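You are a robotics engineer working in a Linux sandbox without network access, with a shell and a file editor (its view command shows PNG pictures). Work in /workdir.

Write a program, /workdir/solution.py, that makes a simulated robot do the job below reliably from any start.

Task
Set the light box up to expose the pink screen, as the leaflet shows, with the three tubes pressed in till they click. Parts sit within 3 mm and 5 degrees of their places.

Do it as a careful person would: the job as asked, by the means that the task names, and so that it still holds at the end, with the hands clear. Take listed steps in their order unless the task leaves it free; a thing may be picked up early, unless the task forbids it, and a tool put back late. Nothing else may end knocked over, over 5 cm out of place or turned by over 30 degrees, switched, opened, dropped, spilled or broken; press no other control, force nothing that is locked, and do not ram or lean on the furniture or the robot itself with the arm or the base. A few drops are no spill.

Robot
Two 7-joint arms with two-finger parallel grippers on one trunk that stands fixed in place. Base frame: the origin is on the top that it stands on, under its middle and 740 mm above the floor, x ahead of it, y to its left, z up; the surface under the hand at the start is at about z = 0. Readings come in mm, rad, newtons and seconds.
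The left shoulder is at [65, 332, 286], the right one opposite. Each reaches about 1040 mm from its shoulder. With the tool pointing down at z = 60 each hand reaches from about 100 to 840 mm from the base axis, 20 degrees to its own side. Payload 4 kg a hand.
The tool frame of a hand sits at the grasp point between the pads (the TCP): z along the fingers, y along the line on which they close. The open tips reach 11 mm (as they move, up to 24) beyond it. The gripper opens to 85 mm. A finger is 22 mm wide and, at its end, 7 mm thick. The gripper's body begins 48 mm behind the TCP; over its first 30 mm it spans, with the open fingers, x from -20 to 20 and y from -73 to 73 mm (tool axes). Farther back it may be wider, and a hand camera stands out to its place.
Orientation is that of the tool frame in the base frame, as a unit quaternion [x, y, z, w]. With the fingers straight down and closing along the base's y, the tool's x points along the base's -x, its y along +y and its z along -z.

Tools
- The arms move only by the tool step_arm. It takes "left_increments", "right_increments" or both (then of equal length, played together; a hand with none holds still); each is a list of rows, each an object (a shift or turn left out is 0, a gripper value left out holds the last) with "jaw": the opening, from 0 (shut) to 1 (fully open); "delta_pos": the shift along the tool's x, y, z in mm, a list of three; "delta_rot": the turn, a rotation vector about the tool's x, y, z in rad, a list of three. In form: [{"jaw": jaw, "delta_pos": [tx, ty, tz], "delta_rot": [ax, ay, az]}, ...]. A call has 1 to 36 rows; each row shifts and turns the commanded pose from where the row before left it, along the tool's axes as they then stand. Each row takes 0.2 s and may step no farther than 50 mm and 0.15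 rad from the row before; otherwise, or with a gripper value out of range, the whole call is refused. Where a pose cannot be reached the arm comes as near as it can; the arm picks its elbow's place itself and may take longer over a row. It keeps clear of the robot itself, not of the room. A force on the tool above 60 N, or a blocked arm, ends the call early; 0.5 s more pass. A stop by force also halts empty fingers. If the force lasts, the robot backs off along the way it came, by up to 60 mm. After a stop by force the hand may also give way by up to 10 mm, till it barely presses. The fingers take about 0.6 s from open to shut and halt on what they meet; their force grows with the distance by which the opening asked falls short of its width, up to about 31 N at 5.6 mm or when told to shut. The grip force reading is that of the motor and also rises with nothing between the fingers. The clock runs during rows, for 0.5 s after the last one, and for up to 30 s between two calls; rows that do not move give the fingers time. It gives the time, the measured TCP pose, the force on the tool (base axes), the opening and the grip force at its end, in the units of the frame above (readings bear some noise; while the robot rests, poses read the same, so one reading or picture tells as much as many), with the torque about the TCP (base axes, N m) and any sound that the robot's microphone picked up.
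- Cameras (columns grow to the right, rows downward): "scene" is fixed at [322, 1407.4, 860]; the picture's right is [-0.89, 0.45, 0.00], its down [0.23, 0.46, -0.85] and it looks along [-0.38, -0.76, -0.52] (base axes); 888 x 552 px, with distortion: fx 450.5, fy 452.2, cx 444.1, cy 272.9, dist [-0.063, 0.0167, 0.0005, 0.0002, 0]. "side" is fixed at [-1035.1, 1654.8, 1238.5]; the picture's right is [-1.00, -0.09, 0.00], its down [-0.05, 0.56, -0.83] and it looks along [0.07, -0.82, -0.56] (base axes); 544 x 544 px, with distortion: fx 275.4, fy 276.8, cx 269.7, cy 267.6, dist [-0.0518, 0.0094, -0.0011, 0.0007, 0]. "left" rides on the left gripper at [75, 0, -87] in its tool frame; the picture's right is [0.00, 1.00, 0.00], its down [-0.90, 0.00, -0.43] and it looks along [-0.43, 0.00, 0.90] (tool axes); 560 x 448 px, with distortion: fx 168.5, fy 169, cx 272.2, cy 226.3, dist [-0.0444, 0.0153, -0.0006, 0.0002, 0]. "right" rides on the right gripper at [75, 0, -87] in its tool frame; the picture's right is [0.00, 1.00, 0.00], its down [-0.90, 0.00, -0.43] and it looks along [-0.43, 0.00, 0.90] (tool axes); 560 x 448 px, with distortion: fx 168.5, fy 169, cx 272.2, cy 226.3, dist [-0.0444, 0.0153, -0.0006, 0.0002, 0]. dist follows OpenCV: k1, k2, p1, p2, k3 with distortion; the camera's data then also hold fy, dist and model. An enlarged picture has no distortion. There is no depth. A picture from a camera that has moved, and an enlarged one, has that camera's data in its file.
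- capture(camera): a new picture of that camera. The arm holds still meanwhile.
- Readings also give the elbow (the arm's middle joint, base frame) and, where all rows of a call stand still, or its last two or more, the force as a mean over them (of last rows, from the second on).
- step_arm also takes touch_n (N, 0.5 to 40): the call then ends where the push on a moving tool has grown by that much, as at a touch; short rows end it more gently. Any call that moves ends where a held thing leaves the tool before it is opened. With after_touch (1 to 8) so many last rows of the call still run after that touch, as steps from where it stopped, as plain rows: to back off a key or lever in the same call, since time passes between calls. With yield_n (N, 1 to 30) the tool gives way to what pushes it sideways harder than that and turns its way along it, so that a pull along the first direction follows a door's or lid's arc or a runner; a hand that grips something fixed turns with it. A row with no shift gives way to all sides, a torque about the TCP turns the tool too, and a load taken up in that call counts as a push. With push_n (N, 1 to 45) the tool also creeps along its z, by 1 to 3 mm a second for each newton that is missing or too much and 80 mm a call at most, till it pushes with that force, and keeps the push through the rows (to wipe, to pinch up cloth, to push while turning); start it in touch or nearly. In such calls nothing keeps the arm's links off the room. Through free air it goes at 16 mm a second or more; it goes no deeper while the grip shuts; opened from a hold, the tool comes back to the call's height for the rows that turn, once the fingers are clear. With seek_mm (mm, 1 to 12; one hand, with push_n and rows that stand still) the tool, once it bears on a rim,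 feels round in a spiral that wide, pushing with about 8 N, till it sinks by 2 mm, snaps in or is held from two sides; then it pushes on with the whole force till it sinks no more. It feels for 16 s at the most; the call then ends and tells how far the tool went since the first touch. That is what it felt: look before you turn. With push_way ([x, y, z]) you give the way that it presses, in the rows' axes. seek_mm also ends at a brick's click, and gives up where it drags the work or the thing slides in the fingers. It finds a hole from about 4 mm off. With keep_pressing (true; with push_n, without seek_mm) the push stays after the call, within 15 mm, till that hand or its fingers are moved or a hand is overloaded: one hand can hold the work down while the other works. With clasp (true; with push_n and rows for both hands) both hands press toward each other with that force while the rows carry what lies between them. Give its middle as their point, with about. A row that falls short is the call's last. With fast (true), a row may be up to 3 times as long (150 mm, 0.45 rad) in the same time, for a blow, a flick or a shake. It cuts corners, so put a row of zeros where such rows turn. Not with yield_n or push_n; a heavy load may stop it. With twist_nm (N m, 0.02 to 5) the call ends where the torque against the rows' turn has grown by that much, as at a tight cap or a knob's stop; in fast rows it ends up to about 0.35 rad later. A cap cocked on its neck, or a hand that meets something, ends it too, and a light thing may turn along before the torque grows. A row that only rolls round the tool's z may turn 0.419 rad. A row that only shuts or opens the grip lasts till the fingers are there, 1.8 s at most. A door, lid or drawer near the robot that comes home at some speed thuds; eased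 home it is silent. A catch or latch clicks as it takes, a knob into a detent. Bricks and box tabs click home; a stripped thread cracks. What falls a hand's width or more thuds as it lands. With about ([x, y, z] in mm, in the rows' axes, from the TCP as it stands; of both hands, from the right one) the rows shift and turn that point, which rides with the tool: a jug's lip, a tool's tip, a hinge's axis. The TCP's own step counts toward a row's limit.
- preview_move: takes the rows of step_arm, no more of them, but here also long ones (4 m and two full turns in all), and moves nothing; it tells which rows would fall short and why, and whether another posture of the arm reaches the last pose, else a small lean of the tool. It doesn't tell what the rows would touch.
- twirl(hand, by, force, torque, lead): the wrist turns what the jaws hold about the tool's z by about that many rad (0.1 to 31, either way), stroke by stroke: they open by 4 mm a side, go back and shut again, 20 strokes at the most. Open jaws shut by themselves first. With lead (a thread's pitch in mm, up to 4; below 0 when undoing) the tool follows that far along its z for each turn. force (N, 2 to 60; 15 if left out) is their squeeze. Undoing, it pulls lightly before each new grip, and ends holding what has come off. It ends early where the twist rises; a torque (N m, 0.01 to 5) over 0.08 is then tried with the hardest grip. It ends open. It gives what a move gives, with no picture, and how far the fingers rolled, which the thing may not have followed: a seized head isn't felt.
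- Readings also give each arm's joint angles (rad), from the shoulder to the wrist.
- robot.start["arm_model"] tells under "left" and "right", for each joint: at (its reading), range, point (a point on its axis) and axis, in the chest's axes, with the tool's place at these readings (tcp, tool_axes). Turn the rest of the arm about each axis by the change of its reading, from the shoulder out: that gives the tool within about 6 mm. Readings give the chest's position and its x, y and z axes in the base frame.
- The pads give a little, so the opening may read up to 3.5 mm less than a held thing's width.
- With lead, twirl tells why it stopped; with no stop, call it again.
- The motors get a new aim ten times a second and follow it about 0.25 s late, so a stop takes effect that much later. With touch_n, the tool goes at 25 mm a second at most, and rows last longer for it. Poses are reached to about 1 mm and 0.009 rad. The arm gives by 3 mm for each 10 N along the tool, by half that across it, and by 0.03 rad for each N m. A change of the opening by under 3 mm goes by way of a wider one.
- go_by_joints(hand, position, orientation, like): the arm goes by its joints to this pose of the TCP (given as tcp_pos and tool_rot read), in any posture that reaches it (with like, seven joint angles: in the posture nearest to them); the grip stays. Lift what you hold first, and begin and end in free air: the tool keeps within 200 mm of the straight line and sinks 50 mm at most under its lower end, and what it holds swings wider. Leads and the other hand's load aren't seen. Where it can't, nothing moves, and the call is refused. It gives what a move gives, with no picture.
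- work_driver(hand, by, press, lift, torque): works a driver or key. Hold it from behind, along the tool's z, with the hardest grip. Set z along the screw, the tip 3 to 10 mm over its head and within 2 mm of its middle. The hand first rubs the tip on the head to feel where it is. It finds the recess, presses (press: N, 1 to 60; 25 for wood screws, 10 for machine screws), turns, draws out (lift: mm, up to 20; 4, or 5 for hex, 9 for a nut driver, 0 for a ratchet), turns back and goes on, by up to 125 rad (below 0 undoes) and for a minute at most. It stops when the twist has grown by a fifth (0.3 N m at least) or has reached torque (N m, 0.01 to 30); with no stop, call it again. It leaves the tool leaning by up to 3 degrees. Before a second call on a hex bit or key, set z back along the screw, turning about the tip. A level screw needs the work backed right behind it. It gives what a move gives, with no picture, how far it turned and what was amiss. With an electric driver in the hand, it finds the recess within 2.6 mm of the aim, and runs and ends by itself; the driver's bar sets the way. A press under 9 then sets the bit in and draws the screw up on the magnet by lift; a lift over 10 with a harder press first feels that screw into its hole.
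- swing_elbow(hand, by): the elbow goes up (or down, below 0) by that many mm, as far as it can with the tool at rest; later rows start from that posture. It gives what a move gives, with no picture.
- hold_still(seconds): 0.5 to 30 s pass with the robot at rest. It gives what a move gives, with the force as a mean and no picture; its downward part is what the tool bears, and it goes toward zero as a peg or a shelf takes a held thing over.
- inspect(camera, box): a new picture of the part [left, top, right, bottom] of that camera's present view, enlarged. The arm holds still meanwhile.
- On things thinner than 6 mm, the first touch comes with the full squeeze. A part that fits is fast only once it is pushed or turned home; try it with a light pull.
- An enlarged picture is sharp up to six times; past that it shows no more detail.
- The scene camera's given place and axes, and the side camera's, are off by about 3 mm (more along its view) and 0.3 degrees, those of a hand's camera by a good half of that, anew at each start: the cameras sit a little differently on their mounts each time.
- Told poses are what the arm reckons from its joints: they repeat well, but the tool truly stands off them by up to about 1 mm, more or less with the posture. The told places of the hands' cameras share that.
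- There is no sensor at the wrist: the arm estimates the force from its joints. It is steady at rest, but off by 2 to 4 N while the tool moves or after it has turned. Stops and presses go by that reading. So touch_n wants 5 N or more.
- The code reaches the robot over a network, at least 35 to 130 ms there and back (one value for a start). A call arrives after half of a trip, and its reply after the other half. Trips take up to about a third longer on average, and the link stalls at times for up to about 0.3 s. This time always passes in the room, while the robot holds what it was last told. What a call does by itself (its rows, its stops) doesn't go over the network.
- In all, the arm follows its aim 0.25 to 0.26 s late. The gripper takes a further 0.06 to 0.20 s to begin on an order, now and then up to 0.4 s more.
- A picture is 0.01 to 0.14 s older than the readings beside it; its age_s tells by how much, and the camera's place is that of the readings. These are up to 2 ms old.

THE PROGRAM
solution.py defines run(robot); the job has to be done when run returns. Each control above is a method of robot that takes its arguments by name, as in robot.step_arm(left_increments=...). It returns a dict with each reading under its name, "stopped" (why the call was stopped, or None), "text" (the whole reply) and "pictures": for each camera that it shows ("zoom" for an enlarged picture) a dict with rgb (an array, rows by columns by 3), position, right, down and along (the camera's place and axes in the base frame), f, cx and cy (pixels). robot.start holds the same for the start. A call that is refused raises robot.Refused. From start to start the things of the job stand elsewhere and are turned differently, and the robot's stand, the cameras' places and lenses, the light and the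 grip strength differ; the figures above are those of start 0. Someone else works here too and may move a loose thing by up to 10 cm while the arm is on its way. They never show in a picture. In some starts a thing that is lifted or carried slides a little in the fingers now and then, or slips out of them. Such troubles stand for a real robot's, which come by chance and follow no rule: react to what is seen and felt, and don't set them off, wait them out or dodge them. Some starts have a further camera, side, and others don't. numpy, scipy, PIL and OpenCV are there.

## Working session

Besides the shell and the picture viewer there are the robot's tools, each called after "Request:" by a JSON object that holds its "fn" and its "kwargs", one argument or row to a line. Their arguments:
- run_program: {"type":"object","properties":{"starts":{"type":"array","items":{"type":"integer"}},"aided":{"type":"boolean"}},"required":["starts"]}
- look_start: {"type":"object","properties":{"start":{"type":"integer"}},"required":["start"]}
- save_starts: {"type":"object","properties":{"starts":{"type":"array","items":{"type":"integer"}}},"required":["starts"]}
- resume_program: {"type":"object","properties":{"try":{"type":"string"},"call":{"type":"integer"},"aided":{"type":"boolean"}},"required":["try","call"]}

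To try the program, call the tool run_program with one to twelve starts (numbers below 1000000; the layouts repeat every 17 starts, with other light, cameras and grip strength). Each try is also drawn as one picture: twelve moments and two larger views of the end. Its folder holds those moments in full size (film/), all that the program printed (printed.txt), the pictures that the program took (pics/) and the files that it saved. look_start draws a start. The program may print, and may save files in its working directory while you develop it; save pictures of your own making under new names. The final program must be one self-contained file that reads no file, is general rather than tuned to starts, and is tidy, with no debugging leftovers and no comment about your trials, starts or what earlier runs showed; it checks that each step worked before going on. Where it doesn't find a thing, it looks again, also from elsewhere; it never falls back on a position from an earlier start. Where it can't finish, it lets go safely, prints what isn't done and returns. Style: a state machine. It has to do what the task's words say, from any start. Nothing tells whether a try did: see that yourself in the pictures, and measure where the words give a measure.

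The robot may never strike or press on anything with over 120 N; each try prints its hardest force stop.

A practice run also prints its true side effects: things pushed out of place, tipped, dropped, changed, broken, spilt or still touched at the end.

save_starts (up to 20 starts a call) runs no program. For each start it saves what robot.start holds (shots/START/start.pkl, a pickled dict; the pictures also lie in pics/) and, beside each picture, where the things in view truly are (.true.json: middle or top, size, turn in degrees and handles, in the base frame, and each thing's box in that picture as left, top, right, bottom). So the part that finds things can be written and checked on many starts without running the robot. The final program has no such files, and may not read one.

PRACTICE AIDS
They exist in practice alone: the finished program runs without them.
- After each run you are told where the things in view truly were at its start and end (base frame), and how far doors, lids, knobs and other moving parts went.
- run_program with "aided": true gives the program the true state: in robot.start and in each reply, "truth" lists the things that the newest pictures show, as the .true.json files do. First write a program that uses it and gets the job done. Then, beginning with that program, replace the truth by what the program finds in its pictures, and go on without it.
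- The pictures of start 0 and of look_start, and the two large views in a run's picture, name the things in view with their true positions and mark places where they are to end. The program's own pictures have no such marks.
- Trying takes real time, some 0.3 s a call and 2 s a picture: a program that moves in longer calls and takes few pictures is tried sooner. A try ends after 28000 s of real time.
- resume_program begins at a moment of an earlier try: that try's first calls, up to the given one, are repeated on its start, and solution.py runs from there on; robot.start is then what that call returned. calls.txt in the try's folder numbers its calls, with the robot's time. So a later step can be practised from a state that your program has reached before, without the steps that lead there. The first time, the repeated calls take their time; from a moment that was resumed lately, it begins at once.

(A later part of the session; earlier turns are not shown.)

View /workdir/runs/012_start0/film.png

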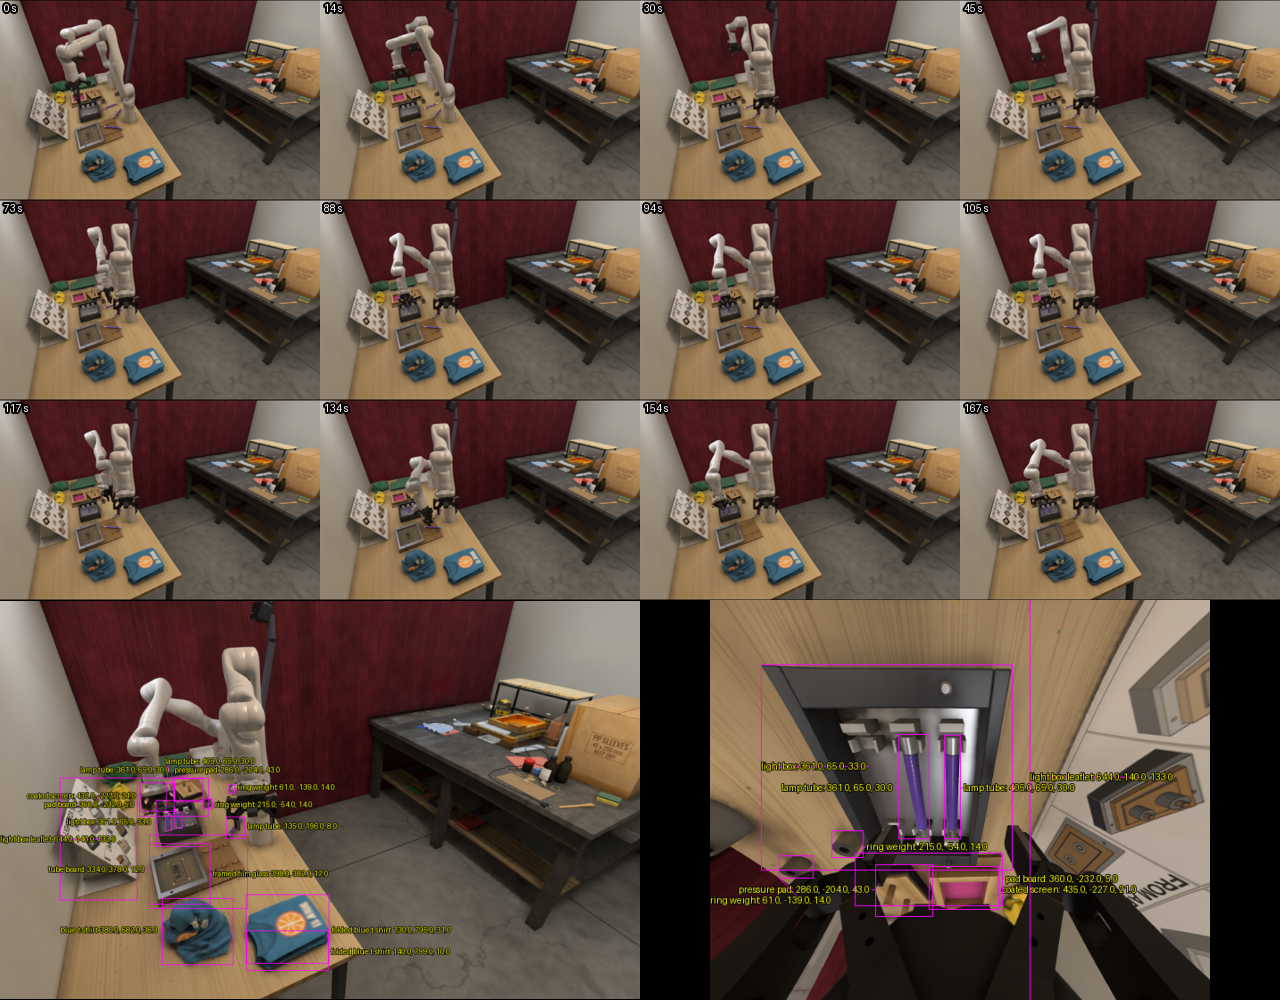

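```bash
cd /workdir && grep -rn -i "pop\|snap" runs/*/printed.txt runs/*/calls.txt runs/*/log.txt 2>/dev/null | cut -c1-260 | head -20; ls runs/012_start0 | head -60; sed -n 25,50p runs/012_start0/calls.txt | cut -c1-250; cat runs/005*/printed.txt | cut -c1-250 | head -70
```

```text
runs/005_start0/printed.txt:16:touch 22.1 [360.7, 66.0, 48.5] F [-0.7, 0.7, 1.4] M [0.04, -0.23, -0.03] w 15.0 30.7 stopped in row 5 (right hand): the force on the tool changed by as much as was asked; the commanded pose now lies on the row's line, as far alon
runs/012_start0/log.txt:56:  99.9 r step 11 T14 [360.8, 65.8, 49.3] F[-0.5, -2.1, 8.3] w15.0 q3=-0.6 q7=0.2  heard: snap
runs/012_start0/log.txt:62:  104.0 r step 2J [360.7, 65.8, 49.3] F[0.7, -0.6, 0.2] w24.1 q3=-0.6 q7=0.2  heard: pop
runs/012_start0/log.txt:115:  158.3 r step 10 T14 [405.4, 69.2, 49.7] F[-1.5, -0.6, 6.8] w15.0 q3=-0.5 q7=0.3  heard: snap
runs/012_start0/log.txt:121:  162.1 r step 2J [405.3, 69.2, 49.6] F[-0.4, 0.5, -0.4] w24.1 q3=-0.5 q7=0.3  heard: pop
calls.txt
film
film.png
fits.pkl
log.txt
pics
printed.txt
solution.py
v000.pkl
v001.pkl
v002.pkl
v003.pkl
v004.pkl
v005.pkl
v006.pkl
v007.pkl
v008.pkl
v009.pkl
v010.pkl
v011.pkl
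v012.pkl
v013.pkl
v014.pkl
v015.pkl
v016.pkl
v017.pkl
v018.pkl
v019.pkl
v020.pkl
v021.pkl
v022.pkl
v023.pkl
v024.pkl
v025.pkl
v026.pkl
v027.pkl
v028.pkl
v029.pkl
25 49.5 s hold_still
26 49.6 s capture
27 66.6 s step_arm
28 69.4 s step_arm
29 70.4 s hold_still
30 70.5 s capture
31 72.5 s step_arm
32 73.6 s hold_still
33 73.7 s capture
34 73.8 s inspect
35 75.3 s step_arm
36 76.1 s step_arm
37 76.9 s step_arm
38 79.7 s step_arm
39 81.0 s step_arm
40 82.6 s step_arm
41 83.7 s hold_still
42 83.7 s capture
43 88.1 s step_arm
44 89.4 s hold_still
45 89.5 s capture
46 90.3 s step_arm
47 91.1 s step_arm
48 91.9 s step_arm
49 92.7 s step_arm
50 93.8 s hold_still
go left [380 520 330] -> [380.4 519.6 330.6] stopped None []
go right [167  48 130] -> [166.9  48.3 130. ] stopped None []
still 4.8 [166.9, 48.3, 130.0] F [-2.1, 0.4, 0.1] M [-0.28, -0.26, 0.09] w 38.5 0.2 None []
['stopped', 'text', 'taken', 'truth', 'pictures'] taken
go right [167.   48.   26.5] -> [166.2  47.2  26.7] stopped None []
close 8.0 [166.3, 47.2, 26.6] F [-1.8, 0.0, 0.2] M [-0.11, -0.2, 0.13] w 15.0 30.8 None []
go right [167  48 120] -> [167.7  48.  120.5] stopped None []
still 10.3 [167.6, 47.8, 120.0] F [-0.9, 0.1, -1.8] M [-0.11, -0.1, 0.07] w 15.0 30.9 None []
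go right [361  65 120] -> [361.1  66.1 120.6] stopped None []
go right [361  65  65] -> [360.4  65.   64.5] stopped None []
still 15.7 [360.4, 65.1, 64.8] F [1.1, -0.7, -1.1] M [0.23, 0.13, -0.06] w 15.0 31.0 None []
small 16.9 [360.4, 65.0, 64.7] F [0.9, -0.8, -1.1] M [0.23, 0.12, -0.06] w 15.0 31.1 None []
small 18.1 [360.9, 65.9, 64.5] F [1.2, -0.4, -1.2] M [0.17, 0.27, -0.09] w 15.0 31.1 None []
small 19.3 [361.0, 65.9, 64.6] F [1.1, -0.3, -1.3] M [0.11, 0.25, -0.11] w 15.0 30.6 None []
small 20.4 [360.5, 65.2, 64.6] F [1.5, 0.1, -1.5] M [-0.01, 0.33, -0.14] w 15.0 31.3 None []
touch 22.1 [360.7, 66.0, 48.5] F [-0.7, 0.7, 1.4] M [0.04, -0.23, -0.03] w 15.0 30.7 stopped in row 5 (right hand): the force on the tool changed by as much as was asked; the commanded pose now lies on the row's line, as far along as the tool got ['h
press 23.2 [360.7, 66.0, 48.5] F [0.5, 2.4, 4.0] M [0.0, -0.21, 0.01] w 15.0 31.5 None []
press 24.4 [360.7, 66.0, 48.5] F [0.2, 2.3, 5.5] M [-0.01, -0.17, -0.04] w 15.0 30.9 None []
press 25.6 [360.7, 66.0, 48.5] F [-0.7, 1.2, 9.8] M [-0.03, -0.16, -0.03] w 15.0 30.8 None []
press 26.8 [360.7, 66.0, 48.5] F [-1.0, 1.0, 11.7] M [-0.08, -0.09, -0.05] w 15.0 30.8 None []
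press 27.9 [360.7, 66.0, 48.4] F [-1.8, -0.3, 15.2] M [-0.07, -0.09, -0.02] w 15.0 30.9 None []
press 29.1 [360.7, 65.9, 48.4] F [-2.2, -0.6, 17.2] M [-0.12, -0.06, -0.04] w 15.0 31.1 None []
press 30.3 [360.7, 65.9, 48.4] F [-3.2, -1.5, 21.0] M [-0.13, -0.07, -0.04] w 15.0 30.6 None []
press 31.5 [360.7, 65.9, 48.4] F [-3.8, -1.8, 22.6] M [-0.16, -0.04, -0.03] w 15.0 30.9 None []
press 32.7 [360.7, 65.9, 48.4] F [-5.2, -3.3, 26.5] M [-0.15, -0.17, -0.03] w 15.0 30.8 None []
press 33.9 [360.7, 65.9, 48.2] F [-5.4, -4.0, 28.2] M [-0.14, -0.16, 0.02] w 15.0 31.0 None []
press 35.0 [360.6, 66.1, 46.5] F [-6.1, -3.9, 29.1] M [-0.09, -0.24, 0.1] w 15.0 30.8 None []
press 36.2 [360.7, 66.5, 45.9] F [-5.8, -3.9, 28.9] M [-0.09, -0.23, 0.15] w 15.0 30.8 None []
still 37.3 [360.7, 66.5, 45.9] F [-5.9, -4.0, 28.9] M [-0.08, -0.25, 0.14] w 15.0 30.9 None []
   truth [([361.0, 65.0, 30.0], 90.0, 2, [21.0, 39.0]), ([135.0, 196.0, 8.0], 49.0, 1, [0.0, 16.0]), ([219.0, 374.0, 17.0], 148.0, 9, [7.0, 26.0])]
open 38.9 [360.7, 66.3, 45.7] F [-1.6, 0.6, 1.0] M [0.11, -0.4, 0.06] w 29.7 0.0 None []
go right [361  65 150] -> [361.7  64.2 136.3] stopped None []
still 41.2 [361.7, 63.9, 135.5] F [-0.2, -0.4, -0.4] M [0.2, -0.28, 0.08] w 29.7 0.0 None []
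   truth [([361.0, 65.0, 30.0], 90.0, 2, [21.0, 39.0]), ([135.0, 196.0, 8.0], 49.0, 1, [0.0, 16.0]), ([219.0, 374.0, 17.0], 148.0, 9, [7.0, 26.0])]
go right [ 300 -300  300] -> [ 300.9 -299.6  300.3] stopped None []
go left [319.2 376.5 130. ] -> [319.  376.8 130.2] stopped None []
still 48.4 [319.3, 376.8, 130.6] F [-1.0, -0.5, 2.5] M [0.2, -0.26, -0.09] w 33.6 0.1 None []
go left [319.2 376.5  60. ] -> [319.  376.3  59. ] stopped None []
touch 51.3 [319.5, 376.4, 36.9] F [-0.7, 1.1, 0.7] M [-0.21, -0.08, -0.1] w 33.6 0.1 stopped in row 7 (left hand): the force on the tool changed by as much as was asked; the commanded pose now lies on the row's line, as far along as the tool got ["st
up 52.1 [319.5, 376.6, 39.5] F [-0.2, -0.3, -1.0] M [0.12, 0.03, -0.12] w 33.6 0.1 None []
close 53.3 [319.6, 376.6, 39.5] F [-1.0, -0.7, 0.1] M [-0.05, -0.15, -0.26] w 11.9 30.5 None []
still 54.4 [319.5, 376.6, 39.5] F [-1.3, 0.2, 0.3] M [-0.13, -0.07, -0.2] w 11.9 30.7 None []
lift 55.8 [319.1, 375.9, 79.7] F [-0.5, 0.6, -4.6] M [-0.09, 0.26, -0.19] w 11.9 30.7 None []
still 56.8 [319.3, 376.6, 79.5] F [-0.4, -0.2, -4.7] M [0.01, 0.37, -0.13] w 11.9 30.1 None []
   truth [([398.0, 382.0, 54.0], -86.0, 2, [43.0, 65.0])]
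wait 67.6 [319.3, 376.6, 79.4] F [-0.5, -0.1, -4.5] M [0.02, 0.32, -0.15] w 11.9 30.8 None []
still 68.7 [319.3, 376.6, 79.4] F [-0.5, -0.1, -4.5] M [0.01, 0.33, -0.16] w 11.9 30.6 None []
   truth [([398.0, 382.0, 54.0], -86.0, 2, [43.0, 65.0])]
```

```bash
cd /workdir && sed -n 50,66p runs/012_start0/calls.txt; cp solution.py /tmp/sol_keep.py; cat > solution.py <<'E'
import numpy as np
def run(robot):
    def rep(tag,r):
        print(tag,r['t'],r['right_tcp_pos'],r['right_contact_force'],r['right_width'],(r['stopped'] or '')[:70],[l for l in r['text'].splitlines() if l.startswith('heard')],
          [(t['centre'],t['tilt']) for t in r.get('truth',[]) if t['name']=='lamp tube' and t['centre'][2]>25])
    def st(tag,rows,**k): rep(tag,robot.step_arm(right_increments=rows,**k))
    def still(tag):
        r=robot.hold_still(seconds=1); rep(tag,r)
    rep('start',robot.start)
    still('still'); still('still')
    st('open',[{'jaw':24/85}]*2); still('still')
    c=robot.capture(camera='right'); print([t for t in c['truth'] if t['name']=='lamp tube' and t['centre'][2]>25])
    st('shut',[{'jaw':0}]*2); still('still')
    for i in range(10):
        st('pull',[{'delta_pos':[0,0,-1]}])
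    still('still')
E
```

```text
50 93.8 s hold_still
51 93.8 s capture
52 93.9 s inspect
53 94.8 s step_arm
54 95.6 s step_arm
55 96.3 s step_arm
56 97.1 s step_arm
57 99.9 s step_arm
58 101.0 s hold_still
59 101.0 s capture
60 101.9 s step_arm
61 104.0 s step_arm
62 105.3 s step_arm
63 106.3 s step_arm
64 107.9 s step_arm
65 109.0 s hold_still
66 109.0 s capture
```

Request:
{"fn": "resume_program", "kwargs": {
  "try": "012_start0",
  "call": 57,
  "aided": true
}}

```text
start 0: the program ran to its end; ended at 119 s after 18 calls; force stops 0; side effects: lb tube0 is still touched; picture: runs/013_start0/film.png
truly, at the start (base frame, mm): framed film glass middle [398.0, 382.0, 17.0], turned -86.0 degrees; coated screen middle [435.0, -227.0, 21.0], turned -87.0 degrees; pressure pad middle [286.0, -204.0, 43.0], turned 104.0 degrees; ring weight middle [61.0, -139.0, 14.0], turned 61.0 degrees; ring weight middle [215.0, -54.0, 14.0], turned -136.0 degrees; lamp tube middle [167.0, 48.0, 8.0], turned -167.0 degrees; lamp tube middle [135.0, 196.0, 8.0], turned 49.0 degrees; lamp tube middle [219.0, 374.0, 17.0], turned 148.0 degrees; tube board middle [334.0, 378.0, 12.0], turned -86.0 degrees; light box middle [361.0, 65.0, 33.0], turned -90.0 degrees; pad board middle [360.0, -232.0, 5.0], turned -87.0 degrees; light box leaflet middle [644.0, 140.0, 133.0], turned -89.0 degrees; blue t-shirt middle [380.0, 682.0, 36.0], its own corners (two of the hem, then the upper outer ends) [[301.0, 683.0, 2.0], [373.0, 693.0, 2.0], [427.0, 590.0, 1.0], [325.0, 765.0, 1.0]], the middle of its top edge [463.0, 669.0, 5.0], 19% lying open
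truly, at the end (base frame, mm): framed film glass middle [398.0, 382.0, 17.0], turned -86.0 degrees; coated screen middle [435.0, -227.0, 21.0], turned -87.0 degrees; pressure pad middle [286.0, -204.0, 43.0], turned 104.0 degrees; ring weight middle [61.0, -139.0, 14.0], turned 61.0 degrees; ring weight middle [215.0, -54.0, 14.0], turned -136.0 degrees; lamp tube middle [361.0, 65.0, 36.0], turned -90.0 degrees; lamp tube middle [135.0, 196.0, 8.0], turned 49.0 degrees; lamp tube middle [219.0, 374.0, 17.0], turned 148.0 degrees; light box middle [361.0, 65.0, 33.0], turned -90.0 degrees; light box leaflet middle [644.0, 140.0, 133.0], turned -89.0 degrees; pad board middle [360.0, -232.0, 5.0], turned -87.0 degrees; tube board middle [334.0, 378.0, 12.0], turned -86.0 degrees; folded blue t-shirt middle [130.0, 795.0, 31.0], turned -89.0 degrees; folded blue t-shirt middle [140.0, 799.0, 10.0], turned -91.0 degrees; blue t-shirt middle [380.0, 682.0, 36.0], its own corners (two of the hem, then the upper outer ends) [[301.0, 683.0, 2.0], [373.0, 693.0, 2.0], [427.0, 590.0, 1.0], [325.0, 765.0, 1.0]], the middle of its top edge [463.0, 669.0, 5.0], 19% lying open
start 99.9 [360.8, 65.7, 49.3] [-0.5, -2.1, 8.3] 15.0  ['heard: snap'] [([361.0, 65.0, 30.0], 1)]
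still 101.5 [360.7, 65.7, 49.3] [-0.4, -2.0, 7.9] 15.0  [] [([361.0, 65.0, 30.0], 1)]
still 103.0 [360.7, 65.7, 49.3] [-0.6, -2.0, 8.0] 15.0  [] [([361.0, 65.0, 30.0], 1)]
open 104.8 [360.7, 65.7, 49.3] [0.7, -0.9, 0.3] 24.1  ['heard: pop'] [([361.0, 65.0, 30.0], 3)]
still 106.4 [360.7, 65.7, 49.3] [1.0, -0.9, 0.0] 24.1  [] [([361.0, 65.0, 30.0], 3)]
[{'name': 'lamp tube', 'centre': [361.0, 65.0, 30.0], 'size': [144.0, 16.0, 16.0], 'yaw': -90.0, 'tilt': 3, 'foot_top_z': [22.0, 38.0]}]
shut 107.8 [360.6, 65.7, 49.3] [0.2, -0.9, 0.2] 15.0  ['heard: snap'] [([361.0, 65.0, 30.0], 4)]
still 109.4 [360.6, 65.7, 49.3] [-0.1, -0.8, 0.1] 15.0  [] [([361.0, 65.0, 30.0], 4)]
pull 110.2 [360.6, 65.7, 49.3] [-0.8, -2.5, 6.1] 15.0  [] [([361.0, 65.0, 30.0], 4)]
pull 111.0 [360.6, 65.7, 49.3] [-0.6, -2.0, 4.1] 15.0  [] [([361.0, 65.0, 30.0], 4)]
pull 111.7 [360.6, 65.7, 49.3] [-0.2, -1.5, 2.6] 15.0  [] [([361.0, 65.0, 30.0], 4)]
pull 112.5 [360.6, 65.7, 49.3] [0.4, -0.8, 0.4] 15.0  [] [([361.0, 65.0, 30.0], 4)]
pull 113.3 [360.6, 65.7, 49.3] [0.7, -0.4, -1.4] 15.0  [] [([361.0, 65.0, 30.0], 4)]
pull 114.1 [360.6, 65.7, 49.3] [1.0, 0.2, -4.4] 15.0  [] [([361.0, 65.0, 30.0], 4)]
pull 114.8 [360.6, 65.7, 49.3] [1.2, 0.4, -7.4] 15.0  [] [([361.0, 65.0, 30.0], 4)]
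pull 115.8 [360.6, 65.7, 53.8] [2.0, -2.5, -0.8] 15.0  ['heard: pop'] [([361.0, 65.0, 35.0], 4)]
pull 116.5 [360.4, 65.5, 54.3] [1.0, -2.0, -0.5] 15.0  [] [([361.0, 65.0, 35.0], 4)]
pull 117.3 [360.5, 65.9, 55.5] [1.4, -2.2, -0.7] 15.0  [] [([361.0, 65.0, 36.0], 4)]
still 118.9 [360.5, 65.9, 55.4] [1.5, -2.1, -0.7] 15.0  [] [([361.0, 65.0, 36.0], 4)]
```

```bash
cd /workdir && cat > solution.py <<'E'
import numpy as np
def run(robot):
    def rep(tag,r):
        print(tag,r['right_tcp_pos'],r['right_contact_force'],r['right_width'],(r['stopped'] or '')[:30],[l for l in r['text'].splitlines() if l.startswith('heard')])
    def st(tag,rows,**k): rep(tag,robot.step_arm(right_increments=rows,**k))
    def still(tag):
        r=robot.hold_still(seconds=1); rep(tag,r)
    def tr():
        c=robot.capture(camera='right'); print('   ',[(t['centre'],t['tilt']) for t in c['truth'] if t['name']=='lamp tube' and t['centre'][2]>25])
    dz=lambda d:[{'delta_pos':[0,0,d]}]
    st('press+5',dz(5)); st('open24',[{'jaw':24/85}]*2); tr()
    st('up5',dz(-5)); st('shut',[{'jaw':0}]*2); st('press3',dz(3)); st('unload',dz(-3)); st('open30',[{'jaw':30/85}]*2); tr()
    st('shut',[{'jaw':0}]*2); st('press3',dz(3)); st('unload',dz(-3)); st('open slow',[{'jaw':w/85} for w in np.arange(9,20,1.0)]); tr()
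    st('open',[{'jaw':24/85}]*2)
    st('up',dz(-25)); st('shut',[{'jaw':0}]*2)
    st('touch',dz(2)*10,touch_n=12); still('still'); tr()
    st('up',dz(-2)*10); still('still'); tr()
E
```

```text
(no output)
```

Request:
{"fn": "resume_program", "kwargs": {
  "try": "012_start0",
  "call": 57,
  "aided": true
}}

```text
start 0: the program ran to its end; ended at 126 s after 23 calls; force stops 0; side effects: none; picture: runs/014_start0/film.png
truly, at the start (base frame, mm): framed film glass middle [398.0, 382.0, 17.0], turned -86.0 degrees; coated screen middle [435.0, -227.0, 21.0], turned -87.0 degrees; pressure pad middle [286.0, -204.0, 43.0], turned 104.0 degrees; ring weight middle [61.0, -139.0, 14.0], turned 61.0 degrees; ring weight middle [215.0, -54.0, 14.0], turned -136.0 degrees; lamp tube middle [167.0, 48.0, 8.0], turned -167.0 degrees; lamp tube middle [135.0, 196.0, 8.0], turned 49.0 degrees; lamp tube middle [219.0, 374.0, 17.0], turned 148.0 degrees; tube board middle [334.0, 378.0, 12.0], turned -86.0 degrees; light box middle [361.0, 65.0, 33.0], turned -90.0 degrees; pad board middle [360.0, -232.0, 5.0], turned -87.0 degrees; light box leaflet middle [644.0, 140.0, 133.0], turned -89.0 degrees; blue t-shirt middle [380.0, 682.0, 36.0], its own corners (two of the hem, then the upper outer ends) [[301.0, 683.0, 2.0], [373.0, 693.0, 2.0], [427.0, 590.0, 1.0], [325.0, 765.0, 1.0]], the middle of its top edge [463.0, 669.0, 5.0], 19% lying open
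truly, at the end (base frame, mm): framed film glass middle [398.0, 382.0, 17.0], turned -86.0 degrees; coated screen middle [435.0, -227.0, 21.0], turned -87.0 degrees; pressure pad middle [286.0, -204.0, 43.0], turned 104.0 degrees; ring weight middle [61.0, -139.0, 14.0], turned 61.0 degrees; ring weight middle [215.0, -54.0, 14.0], turned -136.0 degrees; lamp tube middle [361.0, 65.0, 30.0], turned -90.0 degrees; lamp tube middle [135.0, 196.0, 8.0], turned 49.0 degrees; lamp tube middle [219.0, 374.0, 17.0], turned 148.0 degrees; light box middle [361.0, 65.0, 33.0], turned -90.0 degrees; light box leaflet middle [644.0, 140.0, 133.0], turned -89.0 degrees; pad board middle [360.0, -232.0, 5.0], turned -87.0 degrees; tube board middle [334.0, 378.0, 12.0], turned -86.0 degrees; folded blue t-shirt middle [130.0, 795.0, 31.0], turned -89.0 degrees; folded blue t-shirt middle [140.0, 799.0, 10.0], turned -91.0 degrees; blue t-shirt middle [380.0, 682.0, 36.0], its own corners (two of the hem, then the upper outer ends) [[301.0, 683.0, 2.0], [373.0, 693.0, 2.0], [427.0, 590.0, 1.0], [325.0, 765.0, 1.0]], the middle of its top edge [463.0, 669.0, 5.0], 19% lying open
press+5 [360.6, 65.8, 49.0] [-1.9, -5.0, 17.9] 15.0  []
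open24 [360.6, 65.8, 49.0] [1.4, 0.3, -0.1] 24.1  ['heard: pop']
    [([361.0, 65.0, 30.0], 4)]
up5 [360.8, 66.0, 45.1] [1.6, -0.8, 1.1] 24.1  []
shut [360.5, 65.8, 45.1] [0.9, -1.1, 1.1] 15.0  []
press3 [360.7, 65.8, 45.2] [0.3, -3.3, 6.6] 15.0  ['heard: snap']
unload [360.7, 65.8, 45.2] [1.2, -1.4, 0.4] 15.0  []
open30 [360.6, 65.8, 45.2] [0.8, -1.5, 0.2] 29.7  []
    [([361.0, 65.0, 30.0], 5)]
shut [360.7, 65.8, 45.2] [1.5, -1.0, 0.3] 15.0  []
press3 [360.7, 65.8, 45.2] [0.3, -2.7, 6.4] 15.0  []
unload [360.7, 65.8, 45.2] [1.3, -1.3, 0.7] 15.0  []
open slow [360.7, 65.8, 45.2] [1.0, -1.4, 0.1] 19.2  []
    [([361.0, 65.0, 30.0], 5)]
open [360.7, 65.8, 45.1] [0.9, -1.5, 0.3] 24.1  []
up [360.0, 65.2, 70.4] [1.3, -0.5, -1.4] 24.1  []
shut [360.1, 65.2, 70.4] [1.0, -0.7, -0.7] 0.0  []
touch [360.5, 65.7, 61.3] [-0.3, -1.7, 1.4] 0.0 stopped in row 9 (right hand): []
still [360.6, 65.7, 61.3] [0.0, -1.6, 1.2] 0.0  []
    [([361.0, 65.0, 30.0], 5)]
up [360.6, 64.8, 81.6] [1.0, -0.3, -0.1] 0.0  []
still [360.4, 64.7, 81.2] [0.8, -0.6, 0.1] 0.0  []
    [([361.0, 65.0, 30.0], 5)]
```

```bash
cd /workdir
cat > solution.py <<'E'
import numpy as np
def run(robot):
    def st(rows,**k):
        r=robot.step_arm(right_increments=rows,**k); return r['right_contact_force'],[l[7:] for l in r['text'].splitlines() if l.startswith('heard')]
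    d=lambda z,y=0,x=0:[{'delta_pos':[x,y,z]}]
    st(d(-4))
    for mode in ('slow','fast'):
      for z,y,x in ((4,0,0),(2,0,0),(1,0,0),(-1.5,0,0),(0,1,0),(0,-1,0),(1,1,0),(0,0,1),(1,-1,1)):
        a=st(d(z,y,x))
        b=st([{'jaw':w/85} for w in (np.arange(9,20,1.0) if mode=='slow' else (24,24))])
        st(d(-z,-y,-x)); c=st([{'jaw':0}]*2); e=st(d(4)); f=st(d(-4))
        print(mode,(z,y,x),a,b[1],'|',c[1],e[1],f)
E
```

```text
(no output)
```

Request:
{"fn": "resume_program", "kwargs": {
  "try": "012_start0",
  "call": 57,
  "aided": true
}}

```text
start 0: the program ran to its end; ended at 223 s after 109 calls; force stops 0; side effects: lb tube0 is still touched; picture: runs/015_start0/film.png
truly, at the start (base frame, mm): framed film glass middle [398.0, 382.0, 17.0], turned -86.0 degrees; coated screen middle [435.0, -227.0, 21.0], turned -87.0 degrees; pressure pad middle [286.0, -204.0, 43.0], turned 104.0 degrees; ring weight middle [61.0, -139.0, 14.0], turned 61.0 degrees; ring weight middle [215.0, -54.0, 14.0], turned -136.0 degrees; lamp tube middle [167.0, 48.0, 8.0], turned -167.0 degrees; lamp tube middle [135.0, 196.0, 8.0], turned 49.0 degrees; lamp tube middle [219.0, 374.0, 17.0], turned 148.0 degrees; tube board middle [334.0, 378.0, 12.0], turned -86.0 degrees; light box middle [361.0, 65.0, 33.0], turned -90.0 degrees; pad board middle [360.0, -232.0, 5.0], turned -87.0 degrees; light box leaflet middle [644.0, 140.0, 133.0], turned -89.0 degrees; blue t-shirt middle [380.0, 682.0, 36.0], its own corners (two of the hem, then the upper outer ends) [[301.0, 683.0, 2.0], [373.0, 693.0, 2.0], [427.0, 590.0, 1.0], [325.0, 765.0, 1.0]], the middle of its top edge [463.0, 669.0, 5.0], 19% lying open
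truly, at the end (base frame, mm): framed film glass middle [398.0, 382.0, 17.0], turned -86.0 degrees; coated screen middle [435.0, -227.0, 21.0], turned -87.0 degrees; pressure pad middle [286.0, -204.0, 43.0], turned 104.0 degrees; ring weight middle [61.0, -139.0, 14.0], turned 61.0 degrees; ring weight middle [215.0, -54.0, 14.0], turned -136.0 degrees; lamp tube middle [361.0, 65.0, 30.0], turned -90.0 degrees; lamp tube middle [135.0, 196.0, 8.0], turned 49.0 degrees; lamp tube middle [219.0, 374.0, 17.0], turned 148.0 degrees; light box middle [361.0, 65.0, 33.0], turned -90.0 degrees; light box leaflet middle [644.0, 140.0, 133.0], turned -89.0 degrees; pad board middle [360.0, -232.0, 5.0], turned -87.0 degrees; tube board middle [334.0, 378.0, 12.0], turned -86.0 degrees; folded blue t-shirt middle [130.0, 795.0, 31.0], turned -89.0 degrees; folded blue t-shirt middle [140.0, 799.0, 10.0], turned -91.0 degrees; blue t-shirt middle [380.0, 682.0, 36.0], its own corners (two of the hem, then the upper outer ends) [[301.0, 683.0, 2.0], [373.0, 693.0, 2.0], [427.0, 590.0, 1.0], [325.0, 765.0, 1.0]], the middle of its top edge [463.0, 669.0, 5.0], 19% lying open
slow (4, 0, 0) ([-0.2, -1.8, 7.9], []) ['pop'] | [] ['snap'] ([0.4, -0.9, 0.1], [])
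slow (2, 0, 0) ([-0.2, -1.9, 3.8], []) [] | [] [] ([0.4, -1.3, 0.5], [])
slow (1, 0, 0) ([0.0, -1.7, 2.6], []) [] | [] [] ([2.4, -1.4, -0.3], [])
slow (-1.5, 0, 0) ([2.5, -0.8, -3.0], []) [] | [] [] ([2.0, -1.7, 1.5], [])
slow (0, 1, 0) ([-0.2, -0.8, 1.6], []) [] | [] [] ([2.7, -3.0, 0.2], [])
slow (0, -1, 0) ([4.5, -1.6, -0.1], []) [] | [] [] ([3.0, -1.7, -0.3], [])
slow (1, 1, 0) ([0.4, -3.4, 2.7], []) [] | [] [] ([3.3, -1.4, -0.7], [])
slow (0, 0, 1) ([2.0, -3.6, -0.6], []) [] | [] [] ([1.3, 0.0, 0.5], [])
slow (1, -1, 1) ([2.3, -1.2, 2.6], []) [] | [] [] ([1.9, -1.2, 0.4], [])
fast (4, 0, 0) ([0.5, -3.2, 8.3], []) [] | [] [] ([1.8, -1.7, 0.3], [])
fast (2, 0, 0) ([1.3, -2.9, 3.9], []) [] | [] [] ([2.0, -0.9, -0.2], [])
fast (1, 0, 0) ([1.7, -1.6, 2.0], []) [] | [] [] ([1.7, -0.1, 0.0], [])
fast (-1.5, 0, 0) ([2.2, 0.7, -2.7], []) [] | [] [] ([2.2, -0.7, -0.1], [])
fast (0, 1, 0) ([0.2, 0.3, -0.3], []) [] | [] [] ([1.5, -1.3, 0.0], [])
fast (0, -1, 0) ([4.3, 0.2, -0.2], []) [] | [] [] ([1.1, -2.1, -0.9], [])
fast (1, 1, 0) ([-1.0, -1.9, 1.5], []) [] | [] [] ([1.6, -0.7, -1.4], [])
fast (0, 0, 1) ([0.4, -2.6, 0.0], []) [] | [] [] ([2.1, -1.0, 0.6], [])
fast (1, -1, 1) ([3.8, -2.3, 2.8], []) [] | [] [] ([2.1, -1.1, 0.1], [])
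```

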